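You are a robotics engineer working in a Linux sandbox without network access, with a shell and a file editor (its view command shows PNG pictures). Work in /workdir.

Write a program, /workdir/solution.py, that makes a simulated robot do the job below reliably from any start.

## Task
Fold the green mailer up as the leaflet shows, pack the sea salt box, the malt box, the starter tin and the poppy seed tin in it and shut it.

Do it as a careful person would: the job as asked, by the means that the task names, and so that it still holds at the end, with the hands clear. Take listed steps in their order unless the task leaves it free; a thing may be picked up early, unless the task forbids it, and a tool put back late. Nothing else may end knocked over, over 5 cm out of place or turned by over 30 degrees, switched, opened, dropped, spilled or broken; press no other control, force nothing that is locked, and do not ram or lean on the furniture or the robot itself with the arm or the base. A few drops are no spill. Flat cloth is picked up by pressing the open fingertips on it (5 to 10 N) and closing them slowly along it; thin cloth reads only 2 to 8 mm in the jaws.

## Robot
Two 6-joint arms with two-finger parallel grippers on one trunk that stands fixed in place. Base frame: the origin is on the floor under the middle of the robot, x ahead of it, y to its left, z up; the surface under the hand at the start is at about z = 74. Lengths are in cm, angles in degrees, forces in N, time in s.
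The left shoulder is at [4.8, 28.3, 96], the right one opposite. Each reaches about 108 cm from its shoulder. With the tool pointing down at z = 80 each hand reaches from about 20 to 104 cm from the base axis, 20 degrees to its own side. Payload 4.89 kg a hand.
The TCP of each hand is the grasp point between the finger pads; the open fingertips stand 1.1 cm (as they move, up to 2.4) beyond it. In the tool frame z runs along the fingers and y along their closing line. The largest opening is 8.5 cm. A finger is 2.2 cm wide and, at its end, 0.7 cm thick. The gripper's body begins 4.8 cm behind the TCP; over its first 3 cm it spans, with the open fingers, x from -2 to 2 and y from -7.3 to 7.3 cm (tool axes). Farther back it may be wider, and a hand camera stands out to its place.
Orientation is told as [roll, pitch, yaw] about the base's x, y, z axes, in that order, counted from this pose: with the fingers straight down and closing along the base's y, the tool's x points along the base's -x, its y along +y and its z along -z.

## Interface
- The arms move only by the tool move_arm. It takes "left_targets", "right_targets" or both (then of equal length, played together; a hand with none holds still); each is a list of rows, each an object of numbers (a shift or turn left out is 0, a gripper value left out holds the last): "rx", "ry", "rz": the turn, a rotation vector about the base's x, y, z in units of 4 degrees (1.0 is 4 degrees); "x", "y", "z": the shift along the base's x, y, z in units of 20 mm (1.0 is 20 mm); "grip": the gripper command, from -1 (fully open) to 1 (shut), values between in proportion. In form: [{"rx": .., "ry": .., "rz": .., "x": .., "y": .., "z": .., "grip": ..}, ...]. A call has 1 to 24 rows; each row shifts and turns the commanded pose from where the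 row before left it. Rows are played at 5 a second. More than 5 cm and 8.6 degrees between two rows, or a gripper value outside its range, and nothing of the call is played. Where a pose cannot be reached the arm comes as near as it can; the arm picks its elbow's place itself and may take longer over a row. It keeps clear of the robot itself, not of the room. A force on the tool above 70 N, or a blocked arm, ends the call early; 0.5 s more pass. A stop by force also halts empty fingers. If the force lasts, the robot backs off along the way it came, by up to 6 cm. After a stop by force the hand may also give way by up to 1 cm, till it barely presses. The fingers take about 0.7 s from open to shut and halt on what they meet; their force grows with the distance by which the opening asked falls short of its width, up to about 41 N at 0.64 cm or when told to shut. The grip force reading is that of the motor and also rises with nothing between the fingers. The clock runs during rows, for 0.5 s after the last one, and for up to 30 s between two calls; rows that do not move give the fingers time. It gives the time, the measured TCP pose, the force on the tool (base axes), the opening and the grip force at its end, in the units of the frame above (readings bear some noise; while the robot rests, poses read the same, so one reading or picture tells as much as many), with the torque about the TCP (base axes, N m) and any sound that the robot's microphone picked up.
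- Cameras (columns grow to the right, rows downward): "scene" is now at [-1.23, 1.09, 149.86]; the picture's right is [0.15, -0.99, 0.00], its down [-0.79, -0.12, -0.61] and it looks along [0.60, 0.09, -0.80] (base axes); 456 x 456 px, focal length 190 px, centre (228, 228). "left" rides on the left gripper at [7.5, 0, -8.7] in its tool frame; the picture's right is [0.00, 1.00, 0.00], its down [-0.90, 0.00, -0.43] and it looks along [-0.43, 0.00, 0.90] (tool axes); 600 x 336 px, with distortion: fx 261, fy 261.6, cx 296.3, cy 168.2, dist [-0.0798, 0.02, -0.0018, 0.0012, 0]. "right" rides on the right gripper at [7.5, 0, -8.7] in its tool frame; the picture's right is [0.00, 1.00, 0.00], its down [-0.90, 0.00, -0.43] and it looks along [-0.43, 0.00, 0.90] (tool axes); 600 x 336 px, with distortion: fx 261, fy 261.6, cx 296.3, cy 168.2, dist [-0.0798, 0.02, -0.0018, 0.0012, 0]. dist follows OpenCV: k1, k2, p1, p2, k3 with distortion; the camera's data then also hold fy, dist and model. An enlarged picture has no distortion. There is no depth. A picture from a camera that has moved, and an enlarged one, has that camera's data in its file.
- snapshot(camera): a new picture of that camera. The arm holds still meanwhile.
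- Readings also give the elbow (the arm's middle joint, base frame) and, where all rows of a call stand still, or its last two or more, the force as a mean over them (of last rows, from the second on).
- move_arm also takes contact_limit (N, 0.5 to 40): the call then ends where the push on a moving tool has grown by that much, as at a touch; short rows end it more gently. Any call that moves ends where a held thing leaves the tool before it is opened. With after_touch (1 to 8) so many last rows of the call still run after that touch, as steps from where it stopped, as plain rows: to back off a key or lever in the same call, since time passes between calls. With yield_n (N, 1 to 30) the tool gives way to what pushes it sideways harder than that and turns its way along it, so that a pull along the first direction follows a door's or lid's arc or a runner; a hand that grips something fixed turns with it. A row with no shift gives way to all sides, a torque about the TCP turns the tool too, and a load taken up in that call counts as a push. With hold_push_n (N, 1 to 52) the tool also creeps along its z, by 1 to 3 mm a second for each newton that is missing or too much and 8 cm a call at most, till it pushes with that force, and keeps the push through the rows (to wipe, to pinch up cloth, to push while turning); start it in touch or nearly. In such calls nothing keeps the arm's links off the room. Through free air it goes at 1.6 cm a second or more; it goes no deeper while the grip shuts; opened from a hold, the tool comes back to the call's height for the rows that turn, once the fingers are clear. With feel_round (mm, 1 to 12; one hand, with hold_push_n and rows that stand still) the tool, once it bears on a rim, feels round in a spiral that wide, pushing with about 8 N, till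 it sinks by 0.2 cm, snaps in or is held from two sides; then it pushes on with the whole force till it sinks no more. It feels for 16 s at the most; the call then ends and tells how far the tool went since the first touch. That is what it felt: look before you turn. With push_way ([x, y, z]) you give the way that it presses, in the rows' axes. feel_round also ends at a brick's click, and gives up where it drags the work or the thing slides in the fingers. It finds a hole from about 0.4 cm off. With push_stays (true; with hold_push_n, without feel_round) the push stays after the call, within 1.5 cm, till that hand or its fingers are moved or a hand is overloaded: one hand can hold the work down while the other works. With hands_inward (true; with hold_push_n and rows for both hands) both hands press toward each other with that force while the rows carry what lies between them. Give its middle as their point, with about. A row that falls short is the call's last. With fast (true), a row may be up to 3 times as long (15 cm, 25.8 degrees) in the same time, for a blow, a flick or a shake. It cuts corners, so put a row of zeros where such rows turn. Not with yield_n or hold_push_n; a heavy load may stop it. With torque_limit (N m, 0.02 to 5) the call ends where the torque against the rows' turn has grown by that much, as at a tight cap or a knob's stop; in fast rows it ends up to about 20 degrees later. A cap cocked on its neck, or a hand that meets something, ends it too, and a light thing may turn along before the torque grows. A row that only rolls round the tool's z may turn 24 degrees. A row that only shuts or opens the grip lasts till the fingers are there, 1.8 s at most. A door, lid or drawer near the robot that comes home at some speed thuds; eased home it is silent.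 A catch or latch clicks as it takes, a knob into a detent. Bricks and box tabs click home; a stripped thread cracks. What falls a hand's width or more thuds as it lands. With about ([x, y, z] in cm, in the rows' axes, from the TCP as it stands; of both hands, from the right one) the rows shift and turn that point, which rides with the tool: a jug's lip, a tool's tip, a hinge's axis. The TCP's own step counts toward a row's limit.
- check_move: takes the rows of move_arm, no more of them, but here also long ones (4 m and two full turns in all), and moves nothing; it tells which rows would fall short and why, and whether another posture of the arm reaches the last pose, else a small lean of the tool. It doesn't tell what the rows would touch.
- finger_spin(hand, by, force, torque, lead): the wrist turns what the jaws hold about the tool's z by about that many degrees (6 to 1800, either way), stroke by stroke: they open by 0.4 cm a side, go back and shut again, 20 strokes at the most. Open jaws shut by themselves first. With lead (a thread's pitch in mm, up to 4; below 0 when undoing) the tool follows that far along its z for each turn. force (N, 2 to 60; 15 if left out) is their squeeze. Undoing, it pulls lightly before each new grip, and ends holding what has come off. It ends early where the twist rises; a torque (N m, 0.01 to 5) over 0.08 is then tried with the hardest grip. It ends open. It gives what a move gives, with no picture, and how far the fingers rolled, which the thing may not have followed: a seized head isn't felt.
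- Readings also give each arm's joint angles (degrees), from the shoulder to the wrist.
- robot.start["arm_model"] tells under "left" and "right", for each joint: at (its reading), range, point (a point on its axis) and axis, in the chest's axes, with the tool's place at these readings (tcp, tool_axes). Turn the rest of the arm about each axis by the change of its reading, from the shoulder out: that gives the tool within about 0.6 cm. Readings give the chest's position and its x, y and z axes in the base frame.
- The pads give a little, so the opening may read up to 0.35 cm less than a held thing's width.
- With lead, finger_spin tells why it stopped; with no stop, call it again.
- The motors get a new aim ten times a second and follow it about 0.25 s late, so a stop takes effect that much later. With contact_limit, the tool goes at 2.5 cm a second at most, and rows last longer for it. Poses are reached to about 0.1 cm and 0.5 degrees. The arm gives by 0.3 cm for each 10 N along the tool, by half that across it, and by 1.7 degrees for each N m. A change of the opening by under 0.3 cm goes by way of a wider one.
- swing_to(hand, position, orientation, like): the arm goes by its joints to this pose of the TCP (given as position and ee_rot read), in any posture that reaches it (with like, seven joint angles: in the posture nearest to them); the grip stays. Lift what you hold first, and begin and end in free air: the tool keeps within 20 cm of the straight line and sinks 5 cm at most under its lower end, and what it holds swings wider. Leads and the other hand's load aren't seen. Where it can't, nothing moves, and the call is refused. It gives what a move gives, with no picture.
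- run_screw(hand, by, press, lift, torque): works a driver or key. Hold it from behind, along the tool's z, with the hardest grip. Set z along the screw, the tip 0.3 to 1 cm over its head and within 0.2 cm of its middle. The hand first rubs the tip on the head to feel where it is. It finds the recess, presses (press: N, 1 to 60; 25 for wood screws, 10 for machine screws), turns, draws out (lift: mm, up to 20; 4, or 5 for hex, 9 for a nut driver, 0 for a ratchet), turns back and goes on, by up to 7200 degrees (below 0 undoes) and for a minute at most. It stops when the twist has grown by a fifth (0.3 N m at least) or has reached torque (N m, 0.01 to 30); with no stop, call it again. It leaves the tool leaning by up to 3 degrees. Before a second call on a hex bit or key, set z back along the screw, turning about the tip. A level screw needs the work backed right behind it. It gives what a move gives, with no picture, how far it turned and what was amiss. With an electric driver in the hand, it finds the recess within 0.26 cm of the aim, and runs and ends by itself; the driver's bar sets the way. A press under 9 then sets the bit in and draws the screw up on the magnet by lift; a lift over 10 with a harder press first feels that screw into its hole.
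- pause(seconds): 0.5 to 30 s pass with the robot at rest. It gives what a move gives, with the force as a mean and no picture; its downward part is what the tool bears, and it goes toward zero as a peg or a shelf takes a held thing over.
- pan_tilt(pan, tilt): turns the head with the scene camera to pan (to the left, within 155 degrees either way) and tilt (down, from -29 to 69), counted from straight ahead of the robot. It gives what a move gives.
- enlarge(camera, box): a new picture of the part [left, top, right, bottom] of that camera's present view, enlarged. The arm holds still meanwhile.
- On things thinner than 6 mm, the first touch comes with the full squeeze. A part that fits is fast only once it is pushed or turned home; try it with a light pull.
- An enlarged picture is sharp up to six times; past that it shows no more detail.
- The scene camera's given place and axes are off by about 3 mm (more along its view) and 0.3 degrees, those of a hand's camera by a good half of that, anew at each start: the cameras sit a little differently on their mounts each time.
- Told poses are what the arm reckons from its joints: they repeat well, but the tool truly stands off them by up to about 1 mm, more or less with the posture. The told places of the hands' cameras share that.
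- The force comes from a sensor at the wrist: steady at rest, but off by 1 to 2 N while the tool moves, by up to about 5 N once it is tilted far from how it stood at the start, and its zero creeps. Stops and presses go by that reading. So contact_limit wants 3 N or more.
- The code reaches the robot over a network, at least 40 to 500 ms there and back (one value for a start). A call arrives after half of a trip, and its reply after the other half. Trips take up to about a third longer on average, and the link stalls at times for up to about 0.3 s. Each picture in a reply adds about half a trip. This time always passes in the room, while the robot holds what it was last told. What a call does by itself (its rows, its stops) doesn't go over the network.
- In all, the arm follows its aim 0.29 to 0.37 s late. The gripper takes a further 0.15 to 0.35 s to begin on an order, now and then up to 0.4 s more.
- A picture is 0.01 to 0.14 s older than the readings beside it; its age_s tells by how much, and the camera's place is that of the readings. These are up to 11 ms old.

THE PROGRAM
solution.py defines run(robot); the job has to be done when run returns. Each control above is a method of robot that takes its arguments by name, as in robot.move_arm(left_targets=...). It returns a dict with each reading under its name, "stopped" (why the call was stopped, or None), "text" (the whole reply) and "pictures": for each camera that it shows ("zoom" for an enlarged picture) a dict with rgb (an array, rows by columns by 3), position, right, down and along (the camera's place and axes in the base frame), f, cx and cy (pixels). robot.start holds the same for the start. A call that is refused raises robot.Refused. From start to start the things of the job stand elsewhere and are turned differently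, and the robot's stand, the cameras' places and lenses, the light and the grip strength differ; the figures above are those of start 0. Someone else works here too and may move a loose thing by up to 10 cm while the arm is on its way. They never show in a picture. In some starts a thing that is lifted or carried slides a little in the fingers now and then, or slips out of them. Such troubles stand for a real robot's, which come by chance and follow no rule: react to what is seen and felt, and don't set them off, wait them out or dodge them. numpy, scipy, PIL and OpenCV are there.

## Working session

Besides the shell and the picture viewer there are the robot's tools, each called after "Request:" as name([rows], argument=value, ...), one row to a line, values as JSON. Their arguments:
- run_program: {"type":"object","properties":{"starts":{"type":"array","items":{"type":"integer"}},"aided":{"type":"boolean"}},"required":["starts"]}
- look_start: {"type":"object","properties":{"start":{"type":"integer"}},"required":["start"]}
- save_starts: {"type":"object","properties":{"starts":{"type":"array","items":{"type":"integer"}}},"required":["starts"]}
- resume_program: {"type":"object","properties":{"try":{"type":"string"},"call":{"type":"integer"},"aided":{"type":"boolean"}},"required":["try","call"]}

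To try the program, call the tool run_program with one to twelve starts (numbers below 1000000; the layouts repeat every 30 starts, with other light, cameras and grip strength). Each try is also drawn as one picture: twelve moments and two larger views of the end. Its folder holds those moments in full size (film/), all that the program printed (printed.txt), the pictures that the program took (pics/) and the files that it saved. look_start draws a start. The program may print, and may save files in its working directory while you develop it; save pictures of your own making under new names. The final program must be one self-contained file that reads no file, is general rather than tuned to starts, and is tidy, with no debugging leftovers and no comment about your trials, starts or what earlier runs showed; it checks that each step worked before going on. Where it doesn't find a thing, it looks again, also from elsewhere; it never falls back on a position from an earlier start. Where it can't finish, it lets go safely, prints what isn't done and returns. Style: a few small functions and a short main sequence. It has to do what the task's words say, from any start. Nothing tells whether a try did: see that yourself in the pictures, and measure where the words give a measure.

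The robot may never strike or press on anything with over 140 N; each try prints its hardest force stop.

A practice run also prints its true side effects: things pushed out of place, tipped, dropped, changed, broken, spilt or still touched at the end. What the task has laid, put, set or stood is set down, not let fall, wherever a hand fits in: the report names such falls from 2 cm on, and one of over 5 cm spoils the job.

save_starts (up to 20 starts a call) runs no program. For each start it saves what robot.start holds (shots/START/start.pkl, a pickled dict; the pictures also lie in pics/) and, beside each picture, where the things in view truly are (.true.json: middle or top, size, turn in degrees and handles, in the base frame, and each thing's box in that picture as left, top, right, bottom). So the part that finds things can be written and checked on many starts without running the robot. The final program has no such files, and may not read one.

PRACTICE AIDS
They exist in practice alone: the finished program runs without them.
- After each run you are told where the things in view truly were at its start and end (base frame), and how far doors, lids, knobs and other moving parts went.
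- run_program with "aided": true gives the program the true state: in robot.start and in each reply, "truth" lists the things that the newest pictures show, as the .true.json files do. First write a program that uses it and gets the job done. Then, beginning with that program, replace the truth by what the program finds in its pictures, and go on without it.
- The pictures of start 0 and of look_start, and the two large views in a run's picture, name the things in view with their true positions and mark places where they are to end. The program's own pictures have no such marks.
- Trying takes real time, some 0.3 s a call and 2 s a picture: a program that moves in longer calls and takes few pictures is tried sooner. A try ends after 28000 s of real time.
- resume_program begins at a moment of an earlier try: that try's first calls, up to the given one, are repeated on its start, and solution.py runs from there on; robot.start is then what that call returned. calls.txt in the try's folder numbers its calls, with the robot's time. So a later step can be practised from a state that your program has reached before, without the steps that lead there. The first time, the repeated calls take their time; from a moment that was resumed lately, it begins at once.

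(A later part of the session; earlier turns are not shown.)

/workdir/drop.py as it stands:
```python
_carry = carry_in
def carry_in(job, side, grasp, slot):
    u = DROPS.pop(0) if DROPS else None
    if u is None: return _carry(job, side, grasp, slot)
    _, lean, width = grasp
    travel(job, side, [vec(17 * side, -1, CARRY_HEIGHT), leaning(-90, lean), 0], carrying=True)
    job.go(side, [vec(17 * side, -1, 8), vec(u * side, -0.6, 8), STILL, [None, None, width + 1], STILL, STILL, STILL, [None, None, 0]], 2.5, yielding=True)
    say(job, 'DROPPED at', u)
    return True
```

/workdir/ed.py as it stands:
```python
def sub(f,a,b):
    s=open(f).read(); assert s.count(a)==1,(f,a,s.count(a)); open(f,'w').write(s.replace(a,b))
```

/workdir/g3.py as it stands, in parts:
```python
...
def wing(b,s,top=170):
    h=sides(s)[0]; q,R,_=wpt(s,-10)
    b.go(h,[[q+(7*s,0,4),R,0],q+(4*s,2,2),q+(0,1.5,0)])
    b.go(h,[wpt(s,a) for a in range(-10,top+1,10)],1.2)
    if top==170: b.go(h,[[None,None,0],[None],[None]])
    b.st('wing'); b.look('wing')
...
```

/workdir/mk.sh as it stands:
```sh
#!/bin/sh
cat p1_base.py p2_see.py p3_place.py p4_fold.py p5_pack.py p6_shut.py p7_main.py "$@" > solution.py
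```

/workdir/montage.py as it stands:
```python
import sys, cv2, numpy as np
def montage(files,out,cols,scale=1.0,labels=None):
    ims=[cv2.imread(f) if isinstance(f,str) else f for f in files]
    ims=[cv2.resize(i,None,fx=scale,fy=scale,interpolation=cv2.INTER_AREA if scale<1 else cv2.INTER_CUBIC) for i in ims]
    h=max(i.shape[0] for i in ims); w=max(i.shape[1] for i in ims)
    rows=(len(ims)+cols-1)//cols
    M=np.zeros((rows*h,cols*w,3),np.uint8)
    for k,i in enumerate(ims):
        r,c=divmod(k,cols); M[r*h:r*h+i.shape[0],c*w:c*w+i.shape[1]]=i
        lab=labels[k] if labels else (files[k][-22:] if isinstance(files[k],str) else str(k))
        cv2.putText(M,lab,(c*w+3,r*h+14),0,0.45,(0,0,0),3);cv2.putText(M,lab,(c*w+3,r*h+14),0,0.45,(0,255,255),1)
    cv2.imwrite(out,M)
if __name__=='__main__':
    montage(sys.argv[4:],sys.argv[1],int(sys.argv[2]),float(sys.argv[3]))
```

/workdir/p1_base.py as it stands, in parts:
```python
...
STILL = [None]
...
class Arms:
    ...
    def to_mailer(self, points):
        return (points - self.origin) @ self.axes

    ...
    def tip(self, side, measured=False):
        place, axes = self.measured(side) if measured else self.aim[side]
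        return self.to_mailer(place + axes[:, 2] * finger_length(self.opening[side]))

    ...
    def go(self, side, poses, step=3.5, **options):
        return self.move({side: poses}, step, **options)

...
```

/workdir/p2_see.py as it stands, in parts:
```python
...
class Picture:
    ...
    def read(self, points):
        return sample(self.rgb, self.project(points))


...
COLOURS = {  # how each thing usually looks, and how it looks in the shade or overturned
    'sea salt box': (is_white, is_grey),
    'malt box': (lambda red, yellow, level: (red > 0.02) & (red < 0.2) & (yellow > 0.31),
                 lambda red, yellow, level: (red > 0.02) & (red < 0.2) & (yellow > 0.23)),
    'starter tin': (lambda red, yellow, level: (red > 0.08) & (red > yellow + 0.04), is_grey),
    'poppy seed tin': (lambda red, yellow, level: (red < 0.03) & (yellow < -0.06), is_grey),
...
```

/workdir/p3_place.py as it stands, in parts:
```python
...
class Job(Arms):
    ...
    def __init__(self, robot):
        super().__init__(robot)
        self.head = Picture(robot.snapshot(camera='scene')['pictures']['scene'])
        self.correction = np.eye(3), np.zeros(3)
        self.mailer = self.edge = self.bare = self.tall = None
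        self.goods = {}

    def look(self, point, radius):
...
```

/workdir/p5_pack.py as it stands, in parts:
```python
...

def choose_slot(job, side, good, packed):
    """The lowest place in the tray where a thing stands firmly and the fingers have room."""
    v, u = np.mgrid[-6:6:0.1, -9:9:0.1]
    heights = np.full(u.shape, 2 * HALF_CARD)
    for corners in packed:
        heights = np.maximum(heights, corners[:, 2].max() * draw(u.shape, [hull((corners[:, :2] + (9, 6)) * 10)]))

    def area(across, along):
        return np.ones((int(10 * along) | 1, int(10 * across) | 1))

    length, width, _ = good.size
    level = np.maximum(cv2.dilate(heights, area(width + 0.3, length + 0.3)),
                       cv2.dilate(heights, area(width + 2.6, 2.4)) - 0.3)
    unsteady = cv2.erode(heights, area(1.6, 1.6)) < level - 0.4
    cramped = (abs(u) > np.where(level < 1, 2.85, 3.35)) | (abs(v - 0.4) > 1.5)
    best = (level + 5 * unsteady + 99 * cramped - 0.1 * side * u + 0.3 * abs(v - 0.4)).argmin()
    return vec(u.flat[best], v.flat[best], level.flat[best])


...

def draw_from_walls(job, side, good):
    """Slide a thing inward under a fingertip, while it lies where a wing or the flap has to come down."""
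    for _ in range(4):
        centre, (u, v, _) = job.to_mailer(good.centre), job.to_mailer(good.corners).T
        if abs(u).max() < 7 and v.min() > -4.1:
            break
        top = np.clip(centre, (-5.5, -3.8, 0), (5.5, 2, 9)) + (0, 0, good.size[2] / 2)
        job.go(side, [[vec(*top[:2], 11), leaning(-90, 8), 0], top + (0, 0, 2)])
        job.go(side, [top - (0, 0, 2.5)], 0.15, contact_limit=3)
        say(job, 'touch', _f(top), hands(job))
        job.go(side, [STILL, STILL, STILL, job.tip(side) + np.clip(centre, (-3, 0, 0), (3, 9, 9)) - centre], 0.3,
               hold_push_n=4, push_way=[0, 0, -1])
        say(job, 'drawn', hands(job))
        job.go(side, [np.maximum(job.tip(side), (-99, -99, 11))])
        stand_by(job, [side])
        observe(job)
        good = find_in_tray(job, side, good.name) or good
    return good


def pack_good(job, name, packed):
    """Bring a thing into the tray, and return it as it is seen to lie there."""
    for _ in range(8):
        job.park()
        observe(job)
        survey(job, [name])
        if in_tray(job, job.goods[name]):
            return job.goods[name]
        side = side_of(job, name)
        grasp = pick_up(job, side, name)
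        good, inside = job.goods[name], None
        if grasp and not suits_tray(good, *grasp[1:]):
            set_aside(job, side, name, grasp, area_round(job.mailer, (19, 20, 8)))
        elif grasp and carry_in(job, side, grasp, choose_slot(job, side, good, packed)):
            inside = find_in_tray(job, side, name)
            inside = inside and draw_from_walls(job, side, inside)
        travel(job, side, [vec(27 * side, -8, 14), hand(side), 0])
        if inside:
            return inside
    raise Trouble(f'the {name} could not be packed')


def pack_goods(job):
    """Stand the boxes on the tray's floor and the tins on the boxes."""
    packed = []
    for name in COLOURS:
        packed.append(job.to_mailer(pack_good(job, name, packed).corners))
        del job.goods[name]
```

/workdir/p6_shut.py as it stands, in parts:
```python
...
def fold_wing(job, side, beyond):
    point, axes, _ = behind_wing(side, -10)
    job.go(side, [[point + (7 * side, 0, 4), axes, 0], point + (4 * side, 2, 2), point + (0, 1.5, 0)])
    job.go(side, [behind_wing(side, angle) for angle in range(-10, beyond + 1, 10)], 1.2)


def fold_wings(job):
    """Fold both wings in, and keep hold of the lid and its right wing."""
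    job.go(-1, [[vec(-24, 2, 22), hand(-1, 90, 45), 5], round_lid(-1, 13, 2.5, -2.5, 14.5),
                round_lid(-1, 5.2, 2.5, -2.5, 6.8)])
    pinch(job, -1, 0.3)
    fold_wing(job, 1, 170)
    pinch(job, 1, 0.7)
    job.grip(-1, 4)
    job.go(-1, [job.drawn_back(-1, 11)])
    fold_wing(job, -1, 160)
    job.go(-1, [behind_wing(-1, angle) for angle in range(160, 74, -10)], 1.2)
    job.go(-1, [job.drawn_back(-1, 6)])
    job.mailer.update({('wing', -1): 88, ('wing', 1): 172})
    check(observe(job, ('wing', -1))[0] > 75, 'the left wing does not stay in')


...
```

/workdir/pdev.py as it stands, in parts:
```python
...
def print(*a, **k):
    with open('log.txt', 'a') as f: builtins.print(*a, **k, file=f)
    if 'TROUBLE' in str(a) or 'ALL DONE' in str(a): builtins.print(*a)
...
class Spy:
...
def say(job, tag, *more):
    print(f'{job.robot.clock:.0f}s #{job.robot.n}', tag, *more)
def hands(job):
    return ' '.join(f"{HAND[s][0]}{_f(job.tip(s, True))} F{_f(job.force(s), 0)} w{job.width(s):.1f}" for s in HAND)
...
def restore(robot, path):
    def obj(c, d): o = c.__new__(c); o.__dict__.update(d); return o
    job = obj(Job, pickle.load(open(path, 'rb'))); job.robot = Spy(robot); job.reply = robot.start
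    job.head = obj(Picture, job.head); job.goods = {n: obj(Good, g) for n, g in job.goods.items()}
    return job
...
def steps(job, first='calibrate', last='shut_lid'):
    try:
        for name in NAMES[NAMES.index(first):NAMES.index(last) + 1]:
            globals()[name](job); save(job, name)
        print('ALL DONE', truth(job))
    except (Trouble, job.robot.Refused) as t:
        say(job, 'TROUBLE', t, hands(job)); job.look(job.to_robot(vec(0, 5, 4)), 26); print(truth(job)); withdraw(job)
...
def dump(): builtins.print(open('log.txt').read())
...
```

Request:
resume_program(try="081_start25", call=162, aided=true)

```text
start 25: the program ran to its end; ended at 742 s after 216 calls; force stops 0; side effects: none; picture: runs/085_start25/film.png
truly, at the start (base frame, cm): green mailer middle [72.3, -3.4, 74.1], turned -113.0 degrees; sea salt box middle [88.1, 25.3, 74.9], turned 89.0 degrees; green mailer inside top [72.7, -3.6, 74.3], turned -113.0 degrees; malt box middle [94.7, -37.6, 74.9], turned 83.0 degrees; starter tin middle [71.2, 29.8, 74.9], turned -55.0 degrees; poppy seed tin middle [67.6, -36.4, 74.9], turned -37.0 degrees; green mailer right inner wall middle [64.9, -21.1, 74.1], turned to 0.0 degrees (shut 90.0, open 0.0); green mailer right wall top middle [66.2, -18.0, 74.1], turned to 0.0 degrees (shut 90.0, open 0.0); green mailer right outer wall middle [67.5, -14.9, 74.1], turned to -0.0 degrees (shut 90.0, open 0.0); green mailer right front ear middle [60.3, -10.7, 74.1], turned to -0.0 degrees (shut 90.0, open 0.0); green mailer right back ear middle [75.6, -17.1, 74.1], turned to 0.0 degrees (shut 90.0, open 0.0); green mailer left front ear middle [69.0, 10.3, 74.1], turned to -0.0 degrees (shut 90.0, open 0.0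); green mailer front wall middle [64.5, -0.2, 74.1], turned to 0.0 degrees (shut 90.0, open 0.0); green mailer right lid wing middle [83.8, -19.5, 74.1], turned to 0.0 degrees (shut 90.0, open 0.0); blue handle middle [70.9, 46.0, 77.0], turned 0.0 degrees; green mailer back wall middle [80.1, -6.7, 74.1], turned to -0.0 degrees (shut 90.0, open 0.0)
truly, at the end (base frame, cm): green mailer middle [73.9, -0.4, 74.1], turned -92.0 degrees; sea salt box middle [73.0, 4.5, 75.2], turned -2.0 degrees; green mailer inside top [74.3, -0.4, 74.3], turned -92.0 degrees; malt box middle [73.8, -2.6, 75.2], turned 1.0 degrees; starter tin middle [76.6, 0.4, 76.7], turned 174.0 degrees; poppy seed tin middle [74.9, -7.9, 76.7], turned -1.0 degrees; green mailer left wall top middle [74.2, 8.6, 80.3], turned to 81.3 degrees (shut 90.0, open 0.0); green mailer right wall top middle [73.7, -9.4, 80.3], turned to 80.9 degrees (shut 90.0, open 0.0); green mailer right front ear middle [70.3, -9.3, 77.3], turned to 89.4 degrees (shut 90.0, open 0.0); green mailer left outer wall middle [74.3, 9.0, 77.2], turned to 89.6 degrees (shut 90.0, open 0.0); green mailer right outer wall middle [73.6, -9.7, 77.2], turned to 89.6 degrees (shut 90.0, open 0.0); blue handle middle [70.9, 46.0, 77.0], turned 0.0 degrees; green mailer left lid wing middle [74.1, 7.9, 78.3], turned to 88.9 degrees (shut 90.0, open 0.0); green mailer left inner wall middle [74.2, 8.3, 77.4], turned to 98.0 degrees (shut 90.0, open 0.0); green mailer right inner wall middle [73.7, -9.0, 77.4], turned to 98.3 degrees (shut 90.0, open 0.0); green mailer right lid wing middle [73.7, -6.7, 79.2], turned to 145.7 degrees (shut 90.0, open 0.0)
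truly, parts that move: green mailer right inner wall turns from 90 (shut) to 0 (open) degrees: 0 at the start, 0 to 98.5 on the way, 98.3 at the end; green mailer right wall top turns from 90 (shut) to 0 (open) degrees: 0 at the start, 0 to 80.9 on the way, 80.9 at the end; green mailer right outer wall turns from 90 (shut) to 0 (open) degrees: -0 at the start, -0 to 89.6 on the way, 89.6 at the end; green mailer right front ear turns from 90 (shut) to 0 (open) degrees: -0 at the start, -0 to 89.5 on the way, 89.4 at the end; green mailer right back ear turns from 90 (shut) to 0 (open) degrees: 0 at the start, 0 to 89.5 on the way, 89.5 at the end; green mailer left front ear turns from 90 (shut) to 0 (open) degrees: -0 at the start, -0 to 89.5 on the way, 89.5 at the end; green mailer front wall turns from 90 (shut) to 0 (open) degrees: 0 at the start, 0 to 89.1 on the way, 82.9 at the end; green mailer right lid wing turns from 90 (shut) to 0 (open) degrees: 0 at the start, 0 to 172 on the way, 145.7 at the end
 -0] w0.0 r[2.5 0.0 2.3] F[1 0 0] w0.0
449s #60 observe [72.7 -0.1 -88.6] e[0.0 0.1]0
454s #64 find_in_tray [6.1 -0.3 1.2] m0.21 e[0.1 -0.1 0.0]
460s #66 touch [5.5 -0.3 2.2] l[-46.6 -17.6 19.9] F[0 1 -1] w0.0 r[5.5 -0.3 2.4] F[1 1 1] w0.0
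464s #67 drawn l[-46.6 -17.6 19.9] F[0 0 -1] w0.0 r[2.5 -0.0 2.4] F[4 0 5] w0.0
468s #70 observe [72.8 0.1 -88.5] e[0.0 0.0]1
474s #74 find_in_tray [4.0 -0.1 1.2] m0.19 e[0.1 -0.1 0.0]
474s #74 draw_from_walls [4.0 -0.1 1.2] [5.8 3.8 1.9]
482s #77 observe [72.8 0.1 -88.5] e[0.0 0.0]1
496s #89 pick_up [-96.5 8.0 4.9] w4.88 star[71 30]m0.11 e[0.1 0.0]
496s #89 choose_slot [2.9 0.4 2.2]
504s #91 DROPPED at 3
518s #101 observe [72.9 0.1 -88.5] e[0.0 0.1]1
537s #118 observe [72.9 0.1 -88.5] e[0.0 0.1]1
550s #130 pick_up [-96.5 8.0 4.9] w4.88 popp[68 -36]m0.13 e[0.1 -0.1]
550s #130 choose_slot [3.3 0.4 2.2]
558s #132 DROPPED at 7.5
562s #136 find_in_tray [6.8 -0.7 4.7] m0.21 e[-0.2 0.3 0.2]
572s #139 touch [5.5 -0.7 7.1] l[-46.4 -17.7 20.0] F[-0 1 -1] w0.0 r[5.4 -0.7 4.4] F[0 0 0] w0.0
576s #140 drawn l[-46.4 -17.7 20.0] F[-0 1 -1] w0.0 r[1.6 -0.1 2.4] F[1 -2 5] w0.0
580s #143 observe [72.9 -0.2 -88.2] e[0.1 0.1]-0
585s #147 find_in_tray [6.7 -1.0 4.7] m0.21 e[-0.2 0.3 0.4]
594s #150 touch [5.5 -1.0 7.1] l[-46.7 -17.4 20.0] F[1 1 -2] w0.0 r[5.5 -0.9 4.5] F[0 0 1] w0.0
598s #151 drawn l[-46.7 -17.5 20.0] F[-0 1 -0] w0.0 r[1.9 -0.0 2.4] F[3 -2 7] w0.0
603s #154 observe [72.9 -0.5 -87.5] e[0.0 0.1]0
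609s #158 find_in_tray [6.6 -0.8 4.7] m0.22 e[-0.2 0.4 0.4]
620s #161 touch [5.5 -0.8 7.1] l[-47.3 -16.9 20.0] F[-0 1 -1] w0.0 r[5.4 -0.8 4.4] F[0 1 1] w0.0
624s #162 drawn l[-47.3 -16.9 20.0] F[1 0 -1] w0.0 r[1.9 0.1 2.4] F[4 0 4] w0.0
628s #165 observe [72.9 -0.8 -87.1] e[0.0 0.1]-0
645s #175 touch [5.5 -0.9 7.1] l[-47.7 -16.6 20.0] F[0 1 -1] w0.0 r[5.4 -0.9 4.3] F[1 1 0] w0.0
649s #176 drawn l[-47.7 -16.6 20.0] F[0 0 -0] w0.0 r[2.2 0.1 2.4] F[3 0 5] w0.0
652s #179 observe [73.0 -0.8 -87.0] e[0.0 0.1]-0
660s #186 draw_from_walls [6.3 -1.0 4.7] [4.9 1.9 4.9]
665s #187 SAVED pack_goods
699s #199 observe [73.5 -0.5 -87.6] e[0.0 0.0]0 LW=85/86
699s #199 SAVED fold_wings
732s #211 observe [74.0 -0.4 -91.9] e[-0.0 0.1]0
739s #215 lid_gap 0.10 err [-0.02 0.07] 0.1 | BW=91 FW=83 LBE=90 LFE=90 LIW=98 LLW=89 LOW=90 LWT=81 LID=86 RBE=90 RFE=89 RIW=98 RLW=146 ROW=90 RWT=81 TF=92
742s #216 SAVED shut_lid
ALL DONE err [-0.02 0.07] 0.1 | BW=91 FW=83 LBE=90 LFE=90 LIW=98 LLW=89 LOW=90 LWT=81 LID=86 RBE=90 RFE=89 RIW=98 RLW=146 ROW=90 RWT=81 TF=92
```

```bash
cd /workdir; head -24 runs/085_start25/log.txt | cut -c1-150; cd runs/085_start25/pics; python3 /workdir/montage.py /tmp/a.png 4 0.55 $(ls *left.png *right.png | sort | sed -n '6,100p' | awk 'NR%2==0' | head -12)
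```

```text
345s #2 observe [72.5 -0.6 -88.6] e[0.0 0.1]0
362s #15 pick_up [-1.4 8.0 3.8] w3.81 sea [88 25]m0.13 e[0.0 0.1]
362s #15 choose_slot [-2.8 0.4 0.3]
372s #17 DROPPED at 8.2
375s #21 find_in_tray [-4.8 -0.6 1.2] m0.13 e[0.2 0.1 0.0]
375s #21 draw_from_walls [-4.8 -0.6 1.2] [5.8 3.8 1.9]
382s #24 observe [72.5 -0.6 -88.6] e[0.0 0.1]0
400s #37 pick_up [-7.4 8.0 3.8] w3.81 malt[95 -38]m0.06 e[0.0 -0.1]
400s #37 choose_slot [2.8 0.4 0.3]
411s #40 DROPPED at 6.3
414s #44 find_in_tray [6.5 -0.3 1.2] m0.19 e[0.1 -0.2 0.0]
421s #46 touch [5.5 -0.3 2.2] l[-47.1 -17.4 19.9] F[1 -0 -0] w0.0 r[5.4 -0.3 2.4] F[1 1 0] w0.0
425s #47 drawn l[-47.1 -17.4 19.9] F[1 -0 -1] w0.0 r[2.0 -0.0 1.7] F[1 0 -0] w0.0
429s #50 observe [72.5 -0.5 -88.5] e[-0.0 0.0]0
435s #54 find_in_tray [6.0 -0.2 1.2] m0.24 e[0.2 -0.0 0.0]
442s #56 touch [5.5 -0.2 2.2] l[-46.9 -17.4 19.9] F[0 0 -1] w0.0 r[5.6 -0.2 2.4] F[1 0 1] w0.0
445s #57 drawn l[-46.9 -17.4 19.9] F[-0 0 -0] w0.0 r[2.5 0.0 2.3] F[1 0 0] w0.0
449s #60 observe [72.7 -0.1 -88.6] e[0.0 0.1]0
454s #64 find_in_tray [6.1 -0.3 1.2] m0.21 e[0.1 -0.1 0.0]
460s #66 touch [5.5 -0.3 2.2] l[-46.6 -17.6 19.9] F[0 1 -1] w0.0 r[5.5 -0.3 2.4] F[1 1 1] w0.0
464s #67 drawn l[-46.6 -17.6 19.9] F[0 0 -1] w0.0 r[2.5 -0.0 2.4] F[4 0 5] w0.0
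468s #70 observe [72.8 0.1 -88.5] e[0.0 0.0]1
474s #74 find_in_tray [4.0 -0.1 1.2] m0.19 e[0.1 -0.1 0.0]
474s #74 draw_from_walls [4.0 -0.1 1.2] [5.8 3.8 1.9]
```

View /tmp/a.png

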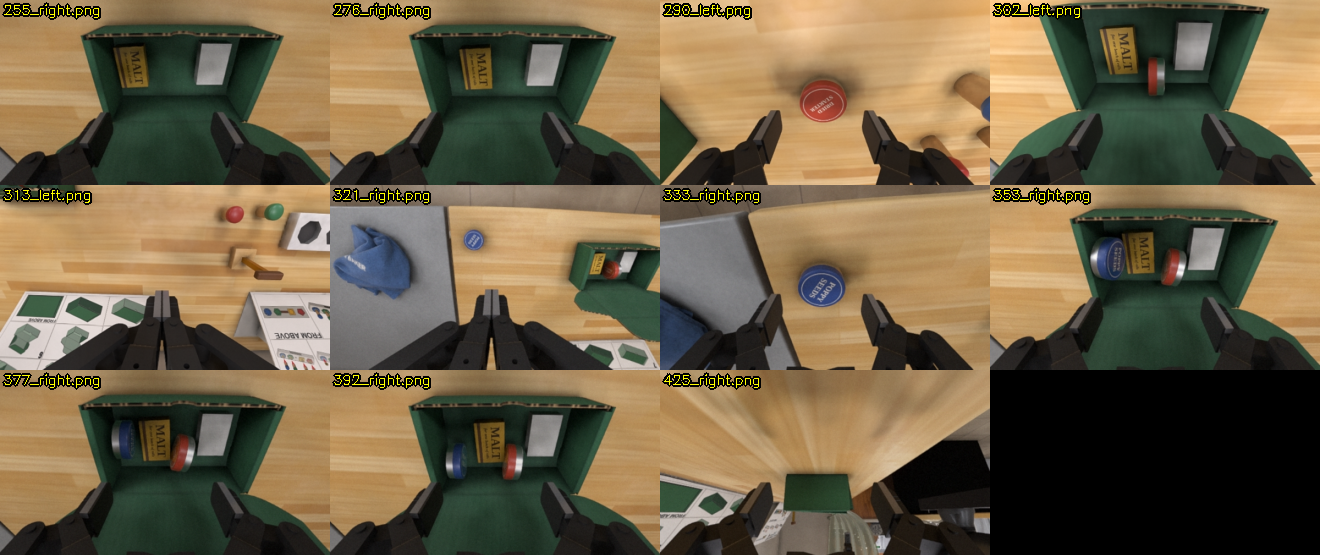

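```bash
cd /workdir; grep -h lid_gap runs/08[01]*/log.txt | cut -d' ' -f4 | tr '\n' ' '; python3 - <<'E'
from ed import sub
sub('p5_pack.py','''        job.go(side, [STILL, STILL, STILL, job.tip(side) + np.clip(centre, (-3, 0, 0), (3, 9, 9)) - centre], 0.3,
               hold_push_n=4, push_way=[0, 0, -1])
''','''        job.go(side, [STILL] * 5, hold_push_n=6, push_way=[0, 0, -1])
        say(job, 'pressed', hands(job))
        job.go(side, [job.tip(side) + np.clip(centre, (-3, 0, 0), (3, 9, 9)) - centre], 0.2, hold_push_n=6, push_way=[0, 0, -1])
''')
E
cat > main.py <<'E'
DROPS = [6.3, 6.3]
def run(robot):
    job = restore(robot, '/workdir/runs/081_start25/job_fold_side_walls.pkl')
    pack_good(job, 'malt box', []); pack_good(job, 'starter tin', []); dump()
E
./mk.sh pdev.py drop.py main.py
```

```text
-0.10 -0.00 -0.10 -0.10 -0.20 -0.10 -0.20 -0.20 -0.20 -0.10 -0.10 -0.20 -0.00 
```

Request:
resume_program(try="081_start25", call=162, aided=true)

```text
start 25: the program ran to its end; ended at 499 s after 88 calls; force stops 0; side effects: none; picture: runs/086_start25/film.png
truly, at the start (base frame, cm): green mailer middle [72.3, -3.4, 74.1], turned -113.0 degrees; sea salt box middle [88.1, 25.3, 74.9], turned 89.0 degrees; green mailer inside top [72.7, -3.6, 74.3], turned -113.0 degrees; malt box middle [94.7, -37.6, 74.9], turned 83.0 degrees; starter tin middle [71.2, 29.8, 74.9], turned -55.0 degrees; poppy seed tin middle [67.6, -36.4, 74.9], turned -37.0 degrees; green mailer right inner wall middle [64.9, -21.1, 74.1], turned to 0.0 degrees (shut 90.0, open 0.0); green mailer right wall top middle [66.2, -18.0, 74.1], turned to 0.0 degrees (shut 90.0, open 0.0); green mailer right outer wall middle [67.5, -14.9, 74.1], turned to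 -0.0 degrees (shut 90.0, open 0.0); green mailer right front ear middle [60.3, -10.7, 74.1], turned to -0.0 degrees (shut 90.0, open 0.0); green mailer right back ear middle [75.6, -17.1, 74.1], turned to 0.0 degrees (shut 90.0, open 0.0); green mailer left front ear middle [69.0, 10.3, 74.1], turned to -0.0 degrees (shut 90.0, open 0.0); green mailer front wall middle [64.5, -0.2, 74.1], turned to 0.0 degrees (shut 90.0, open 0.0); green mailer right lid wing middle [83.8, -19.5, 74.1], turned to 0.0 degrees (shut 90.0, open 0.0); blue handle middle [70.9, 46.0, 77.0], turned 0.0 degrees; green mailer back wall middle [80.1, -6.7, 74.1], turned to -0.0 degrees (shut 90.0, open 0.0)
truly, at the end (base frame, cm): green mailer middle [73.2, 0.8, 74.1], turned -89.0 degrees; sea salt box middle [88.1, 25.3, 74.9], turned 89.0 degrees; green mailer inside top [73.6, 0.8, 74.3], turned -89.0 degrees; malt box middle [72.9, -5.4, 75.2], turned 1.0 degrees; starter tin middle [73.2, 2.5, 75.2], turned 62.0 degrees; poppy seed tin middle [67.6, -36.4, 74.9], turned -37.0 degrees; green mailer left lid wing middle [78.4, 11.3, 85.5], turned to 1.2 degrees (shut 90.0, open 0.0); green mailer left wall top middle [73.0, 9.8, 80.3], turned to 81.1 degrees (shut 90.0, open 0.0); green mailer left front ear middle [70.0, 9.8, 77.1], turned to 89.5 degrees (shut 90.0, open 0.0); green mailer left outer wall middle [73.0, 10.2, 77.2], turned to 89.6 degrees (shut 90.0, open 0.0); blue handle middle [70.9, 46.0, 77.0], turned 0.0 degrees; green mailer left inner wall middle [73.0, 9.5, 77.4], turned to 98.1 degrees (shut 90.0, open 0.0); red handle middle [80.9, 45.0, 77.0], turned 0.0 degrees; green mailer front wall middle [67.7, 0.7, 77.2], turned to 88.9 degrees (shut 90.0, open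 0.0); green mailer tuck flap middle [78.5, 0.9, 93.4], turned to 1.0 degrees (shut 90.0, open 0.0); yellow handle middle [69.9, 54.5, 77.0], turned 0.0 degrees
truly, parts that move: green mailer right inner wall turns from 90 (shut) to 0 (open) degrees: 0 at the start, 0 to 98.5 on the way, 98.5 at the end; green mailer right wall top turns from 90 (shut) to 0 (open) degrees: 0 at the start, 0 to 80.7 on the way, 80.7 at the end; green mailer right outer wall turns from 90 (shut) to 0 (open) degrees: -0 at the start, -0 to 89.6 on the way, 89.6 at the end; green mailer right front ear turns from 90 (shut) to 0 (open) degrees: -0 at the start, -0 to 89.5 on the way, 89.5 at the end; green mailer right back ear turns from 90 (shut) to 0 (open) degrees: 0 at the start, 0 to 89.5 on the way, 89.5 at the end; green mailer left front ear turns from 90 (shut) to 0 (open) degrees: -0 at the start, -0 to 89.5 on the way, 89.5 at the end; green mailer front wall turns from 90 (shut) to 0 (open) degrees: 0 at the start, 0 to 89.1 on the way, 88.9 at the end; green mailer right lid wing turns from 90 (shut) to 0 (open) degrees: 0 at the start, 0 to 1.1 on the way, 1.1 at the end
345s #2 observe [72.5 -0.6 -88.6] e[0.0 0.1]0
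363s #15 pick_up [-9.4 8.0 3.8] w3.81 malt[95 -38]m0.07 e[-0.0 -0.1]
363s #15 choose_slot [2.8 0.4 0.3]
373s #18 DROPPED at 6.3
377s #22 find_in_tray [6.4 -0.4 1.2] m0.18 e[0.1 -0.2 0.0]
383s #24 touch [5.5 -0.4 2.2] l[-47.0 -17.3 19.9] F[-0 0 -1] w0.0 r[5.5 -0.3 2.4] F[1 -0 1] w0.0
385s #25 pressed l[-47.0 -17.3 19.9] F[-0 -0 -1] w0.0 r[5.5 -0.3 2.4] F[1 -1 6] w0.0
389s #26 drawn l[-47.0 -17.3 19.9] F[-0 -0 -1] w0.0 r[2.1 0.0 1.3] F[1 0 0] w0.0
393s #29 observe [72.7 -0.3 -88.7] e[0.0 0.1]0
398s #33 find_in_tray [6.3 -0.3 1.2] m0.20 e[0.1 -0.0 0.0]
404s #35 touch [5.5 -0.3 2.2] l[-46.7 -17.6 19.9] F[-0 0 -1] w0.0 r[5.5 -0.3 2.4] F[1 1 1] w0.0
406s #36 pressed l[-46.7 -17.6 19.9] F[0 0 -1] w0.0 r[5.5 -0.3 2.4] F[1 -1 6] w0.0
410s #37 drawn l[-46.7 -17.6 19.9] F[-0 -0 -1] w0.0 r[2.2 -0.0 1.3] F[1 0 -0] w0.0
414s #40 observe [72.9 0.1 -88.8] e[0.1 -0.0]0
419s #44 find_in_tray [6.2 -0.2 1.2] m0.28 e[0.2 0.0 0.0]
425s #46 touch [5.5 -0.2 2.2] l[-46.3 -17.9 19.9] F[1 0 -1] w0.0 r[5.5 -0.1 2.4] F[1 0 0] w0.0
427s #47 pressed l[-46.3 -17.9 19.9] F[-0 -0 -0] w0.0 r[5.5 -0.1 2.4] F[1 -1 6] w0.0
431s #48 drawn l[-46.3 -17.9 19.9] F[-0 1 -1] w0.0 r[2.3 -0.0 2.1] F[2 0 0] w0.0
436s #51 observe [73.1 0.6 -88.8] e[0.0 -0.0]0
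441s #55 find_in_tray [6.2 -0.3 1.2] m0.23 e[0.2 0.0 0.0]
447s #57 touch [5.5 -0.3 2.2] l[-45.8 -18.1 19.9] F[0 0 -1] w0.0 r[5.4 -0.2 2.4] F[1 1 0] w0.0
449s #58 pressed l[-45.8 -18.2 19.9] F[-0 0 -1] w0.0 r[5.4 -0.2 2.4] F[2 -1 6] w0.0
453s #59 drawn l[-45.8 -18.1 19.9] F[1 1 -1] w0.0 r[2.2 0.1 1.3] F[1 0 -0] w0.0
457s #62 observe [73.2 0.8 -88.8] e[-0.0 0.0]0
462s #66 find_in_tray [6.4 -0.3 1.2] m0.19 e[0.1 -0.2 0.0]
462s #66 draw_from_walls [6.4 -0.3 1.2] [5.8 3.8 1.9]
469s #69 observe [73.2 0.8 -88.8] e[-0.0 0.0]0
483s #81 pick_up [-96.2 8.0 4.9] w4.88 star[71 30]m0.11 e[0.1 0.0]
483s #81 choose_slot [-2.8 0.4 0.3]
490s #83 DROPPED at 6.3
494s #87 find_in_tray [-1.5 0.2 1.2] m0.25 e[0.1 -0.2 0.0]
494s #87 draw_from_walls [-1.5 0.2 1.2] [4.9 4.9 1.9]
```

```bash
cd /workdir; python3 - <<'E'
from ed import sub
s=open('p5_pack.py').read()
a=s.index('def draw_from_walls'); b=s.index('def pack_good(')
s=s[:a]+s[b:]
s=s.replace("            inside = inside and draw_from_walls(job, side, inside)\n","")
s=s.replace('def choose_slot(job, side, good, packed):','def choose_slot(job, side, good):').replace('for corners in packed:','for corners in job.packed:')
s=s.replace('def pack_good(job, name, packed):','def pack_good(job, name):').replace('choose_slot(job, side, good, packed)','choose_slot(job, side, good)')
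s=s.replace('''    packed = []
    for name in COLOURS:
        packed.append(job.to_mailer(pack_good(job, name, packed).corners))
''','''    for name in COLOURS:
        good = pack_good(job, name)
        job.packed.append(job.to_mailer(good.corners))
''')
open('p5_pack.py','w').write(s)
sub('p3_place.py','        self.goods = {}\n','        self.goods, self.packed = {}, []\n')
sub('p6_shut.py','''    """Fold both wings in, and keep hold of the lid and its right wing."""
''','''    """Fold both wings in, and keep hold of the lid and its right wing.

    A wing that is creased flat stays slanting inward, and so slides over a thing that lies at the wall.
    """
''')
sub('p6_shut.py','''    fold_wing(job, -1, 160)
''','''    fold_wing(job, -1, 180 if np.concatenate(job.packed)[:, 0].min() < -7.4 else 160)
''')
sub('pdev.py',"job.robot = Spy(robot); job.reply = robot.start","job.robot = Spy(robot); job.reply = robot.start; job.__dict__.setdefault('packed', [])")
E
cat > main.py <<'E'
DROPS = [6.3, None, None, None]
def run(robot):
    job = restore(robot, '/workdir/runs/081_start25/job_fold_side_walls.pkl')
    steps(job, 'pack_goods', 'shut_lid'); dump()
E
./mk.sh pdev.py drop.py main.py
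```

```text
(no output)
```

Request:
resume_program(try="081_start25", call=162, aided=true)

```text
start 25: the program ran to its end; ended at 584 s after 139 calls; force stops 0; side effects: kit box lid is still touched; picture: runs/087_start25/film.png
truly, at the start (base frame, cm): green mailer middle [72.3, -3.4, 74.1], turned -113.0 degrees; sea salt box middle [88.1, 25.3, 74.9], turned 89.0 degrees; green mailer inside top [72.7, -3.6, 74.3], turned -113.0 degrees; malt box middle [94.7, -37.6, 74.9], turned 83.0 degrees; starter tin middle [71.2, 29.8, 74.9], turned -55.0 degrees; poppy seed tin middle [67.6, -36.4, 74.9], turned -37.0 degrees; green mailer right inner wall middle [64.9, -21.1, 74.1], turned to 0.0 degrees (shut 90.0, open 0.0); green mailer right wall top middle [66.2, -18.0, 74.1], turned to 0.0 degrees (shut 90.0, open 0.0); green mailer right outer wall middle [67.5, -14.9, 74.1], turned to -0.0 degrees (shut 90.0, open 0.0); green mailer right front ear middle [60.3, -10.7, 74.1], turned to -0.0 degrees (shut 90.0, open 0.0); green mailer right back ear middle [75.6, -17.1, 74.1], turned to 0.0 degrees (shut 90.0, open 0.0); green mailer left front ear middle [69.0, 10.3, 74.1], turned to -0.0 degrees (shut 90.0, open 0.0); green mailer front wall middle [64.5, -0.2, 74.1], turned to 0.0 degrees (shut 90.0, open 0.0); green mailer right lid wing middle [83.8, -19.5, 74.1], turned to 0.0 degrees (shut 90.0, open 0.0); blue handle middle [70.9, 46.0, 77.0], turned 0.0 degrees; green mailer back wall middle [80.1, -6.7, 74.1], turned to -0.0 degrees (shut 90.0, open 0.0)
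truly, at the end (base frame, cm): green mailer middle [73.9, -0.4, 74.1], turned -93.0 degrees; sea salt box middle [73.0, 6.0, 75.2], turned -6.0 degrees; green mailer inside top [74.3, -0.4, 74.3], turned -93.0 degrees; malt box middle [74.1, -3.1, 75.2], turned -3.0 degrees; starter tin middle [73.9, -2.2, 77.2], turned -53.0 degrees; poppy seed tin middle [74.0, -3.7, 79.1], turned -45.0 degrees; green mailer tuck flap middle [68.7, -0.1, 80.4], turned to 97.8 degrees (shut 90.0, open 0.0); green mailer lid middle [74.1, -0.4, 81.7], turned to 73.2 degrees (shut 90.0, open 0.0); green mailer left lid wing middle [74.0, 7.8, 79.5], turned to 89.9 degrees (shut 90.0, open 0.0); green mailer left wall top middle [74.4, 8.6, 80.3], turned to 81.3 degrees (shut 90.0, open 0.0); green mailer front wall middle [68.1, -0.1, 77.1], turned to 82.8 degrees (shut 90.0, open 0.0); green mailer left front ear middle [71.0, 8.8, 77.3], turned to 89.8 degrees (shut 90.0, open 0.0); green mailer left inner wall middle [74.4, 8.2, 77.4], turned to 98.0 degrees (shut 90.0, open 0.0); green mailer right lid wing middle [73.6, -6.4, 81.1], turned to 165.2 degrees (shut 90.0, open 0.0); green mailer left outer wall middle [74.4, 8.9, 77.2], turned to 89.6 degrees (shut 90.0, open 0.0); green mailer back wall middle [79.2, -0.7, 77.2], turned to 91.1 degrees (shut 90.0, open 0.0)
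truly, parts that move: green mailer right inner wall turns from 90 (shut) to 0 (open) degrees: 0 at the start, 0 to 98.5 on the way, 98.4 at the end; green mailer right wall top turns from 90 (shut) to 0 (open) degrees: 0 at the start, 0 to 80.9 on the way, 80.9 at the end; green mailer right outer wall turns from 90 (shut) to 0 (open) degrees: -0 at the start, -0 to 89.6 on the way, 89.6 at the end; green mailer right front ear turns from 90 (shut) to 0 (open) degrees: -0 at the start, -0 to 89.5 on the way, 89.5 at the end; green mailer right back ear turns from 90 (shut) to 0 (open) degrees: 0 at the start, 0 to 89.5 on the way, 89.5 at the end; green mailer left front ear turns from 90 (shut) to 0 (open) degrees: -0 at the start, -0 to 89.8 on the way, 89.8 at the end; green mailer front wall turns from 90 (shut) to 0 (open) degrees: 0 at the start, 0 to 89.1 on the way, 82.8 at the end; green mailer right lid wing turns from 90 (shut) to 0 (open) degrees: 0 at the start, 0 to 172 on the way, 165.2 at the end
569s #133 TROUBLE a hand did not get to its place l[-1.0 -2.2 8.4] F[-4 5 33] w0.0 r[12.3 -5.4 11.2] F[1 -1 1] w1.6
344s #2 observe [72.5 -0.6 -88.6] e[0.0 0.1]0
362s #15 pick_up [-3.4 8.0 3.8] w3.81 sea [88 25]m0.12 e[0.0 0.1]
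362s #15 choose_slot [-2.8 0.4 0.3]
371s #17 DROPPED at 6.3
375s #21 find_in_tray [-6.4 -0.6 1.2] m0.22 e[0.2 0.0 0.0]
382s #24 observe [72.5 -0.6 -88.7] e[0.0 0.1]0
399s #37 pick_up [-7.3 8.0 3.8] w3.81 malt[95 -38]m0.06 e[0.0 -0.1]
399s #37 choose_slot [2.8 0.4 0.3]
414s #43 put_down True [2.8 0.4 0.9]
418s #47 find_in_tray [2.9 0.4 1.2] m0.14 e[-0.0 -0.0 0.0]
426s #50 observe [72.5 -0.7 -88.6] e[0.0 0.1]0
439s #62 pick_up [-96.4 8.0 4.9] w4.88 star[71 30]m0.10 e[0.2 0.0]
439s #62 choose_slot [1.8 0.4 2.2]
451s #67 put_down True [1.8 0.4 2.8]
455s #71 find_in_tray [2.1 0.3 3.2] m0.10 e[0.1 -0.2 0.1]
462s #74 observe [72.5 -0.7 -88.6] e[0.1 0.1]0
474s #88 pick_up None w7.08 popp[68 -36]m0.09 e[-8.0 -4.5]
479s #91 observe [72.5 -0.7 -88.5] e[0.0 0.1]0
493s #103 pick_up [-91.5 8.0 4.9] w4.88 popp[76 -32]m0.11 e[0.3 0.0]
493s #103 choose_slot [3.3 0.4 4.1]
504s #108 put_down True [3.3 0.4 4.7]
507s #112 find_in_tray [3.6 1.4 3.2] m0.24 e[1.2 -0.3 -1.8]
512s #113 SAVED pack_goods
546s #125 observe [73.0 -0.5 -89.6] e[0.0 0.0]0 LW=89/90
546s #125 SAVED fold_wings
569s #133 TROUBLE a hand did not get to its place l[-1.0 -2.2 8.4] F[-4 5 33] w0.0 r[12.3 -5.4 11.2] F[1 -1 1] w1.6
err [0.01 -0.88] 3.4 | BW=91 FW=83 LBE=90 LFE=90 LIW=98 LLW=90 LOW=90 LWT=81 LID=77 RFE=90 RIW=98 RLW=169 ROW=90 RWT=81 TF=97
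   stop: stopped in row 4 (left hand): the held thing left the tool
```

```bash
cd /workdir; grep -h "find_in_tray" runs/07[4-9]*/log.txt runs/08[01]*/log.txt | python3 -c "
import sys,re,numpy as np
R=[]
for l in sys.stdin:
    m=re.search(r'tray \[(.*?)\] m([\d.]+)(?: e\[(.*)\])?',l); p=list(map(float,m[1].split())); e=list(map(float,m[3].split())) if m[3] else [0,0,0]
    R.append([*p,float(m[2]),*e])
R=np.array(R); print(len(R)); print(np.sort(R[:,3])[::-1][:25]); print(R[np.abs(R[:,6])>0.3]); print(np.abs(R[:,4:6]).max(0)); print(R[R[:,3]>0.2])
"; grep -h "pick_up" runs/07[4-9]*/log.txt runs/08[01]*/log.txt | grep -o " m\?[a-z ]*\[[-0-9 ]*\]m[0-9.]*" | sed 's/\[.*\]/ /' | sort -k2 -t'm' | awk '{print $1,$NF}' | sort -k2 -r | head -20 | tr '\n' ';'
```

```text
106
[0.2  0.19 0.19 0.19 0.18 0.18 0.18 0.18 0.18 0.18 0.18 0.17 0.17 0.17
 0.17 0.17 0.17 0.17 0.16 0.16 0.16 0.16 0.16 0.16 0.16]
[]
[0.7 0.4]
[]
sea m0.29;sea m0.29;sea m0.29;sea m0.27;popp m0.25;popp m0.24;sea m0.23;popp m0.17;popp m0.16;popp m0.16;star m0.15;popp m0.15;popp m0.15;popp m0.15;popp m0.14;popp m0.14;popp m0.14;popp m0.13;popp m0.13;popp m0.13;
```

```bash
cd /workdir && ls && cat mk.sh && wc -l p[1-7]*.py && grep -n "say(" p[1-7]*.py
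```

```text
clr.py
dev.py
drop.py
e1.py
e2.py
e3.py
e4.py
e5.py
e6.py
ed.py
f1.py
f2.py
f3.py
f4.py
f5.py
g1.py
g2.py
g3.py
kin.py
lay.py
lib.py
m1.png
main.py
main_std.py
mk.sh
montage.py
ov.py
p1_base.py
p2_see.py
p3_place.py
p4_fold.py
p5_pack.py
p6_shut.py
p7_main.py
pdev.py
pics
rect.py
runs
shots
solution.py
start0
t.py
t1.py
t10.py
t10b.py
t11.py
t12.py
t13.py
t14.py
t15.py
t16.py
t2.py
t3.py
t4.py
t5.py
t6.py
t7.py
t8.py
t9.py
v
xl.py
yl.py
#!/bin/sh
cat p1_base.py p2_see.py p3_place.py p4_fold.py p5_pack.py p6_shut.py p7_main.py "$@" > solution.py
  190 p1_base.py
  303 p2_see.py
  454 p3_place.py
  275 p4_fold.py
   80 p5_pack.py
  101 p6_shut.py
   37 p7_main.py
 1440 total
```

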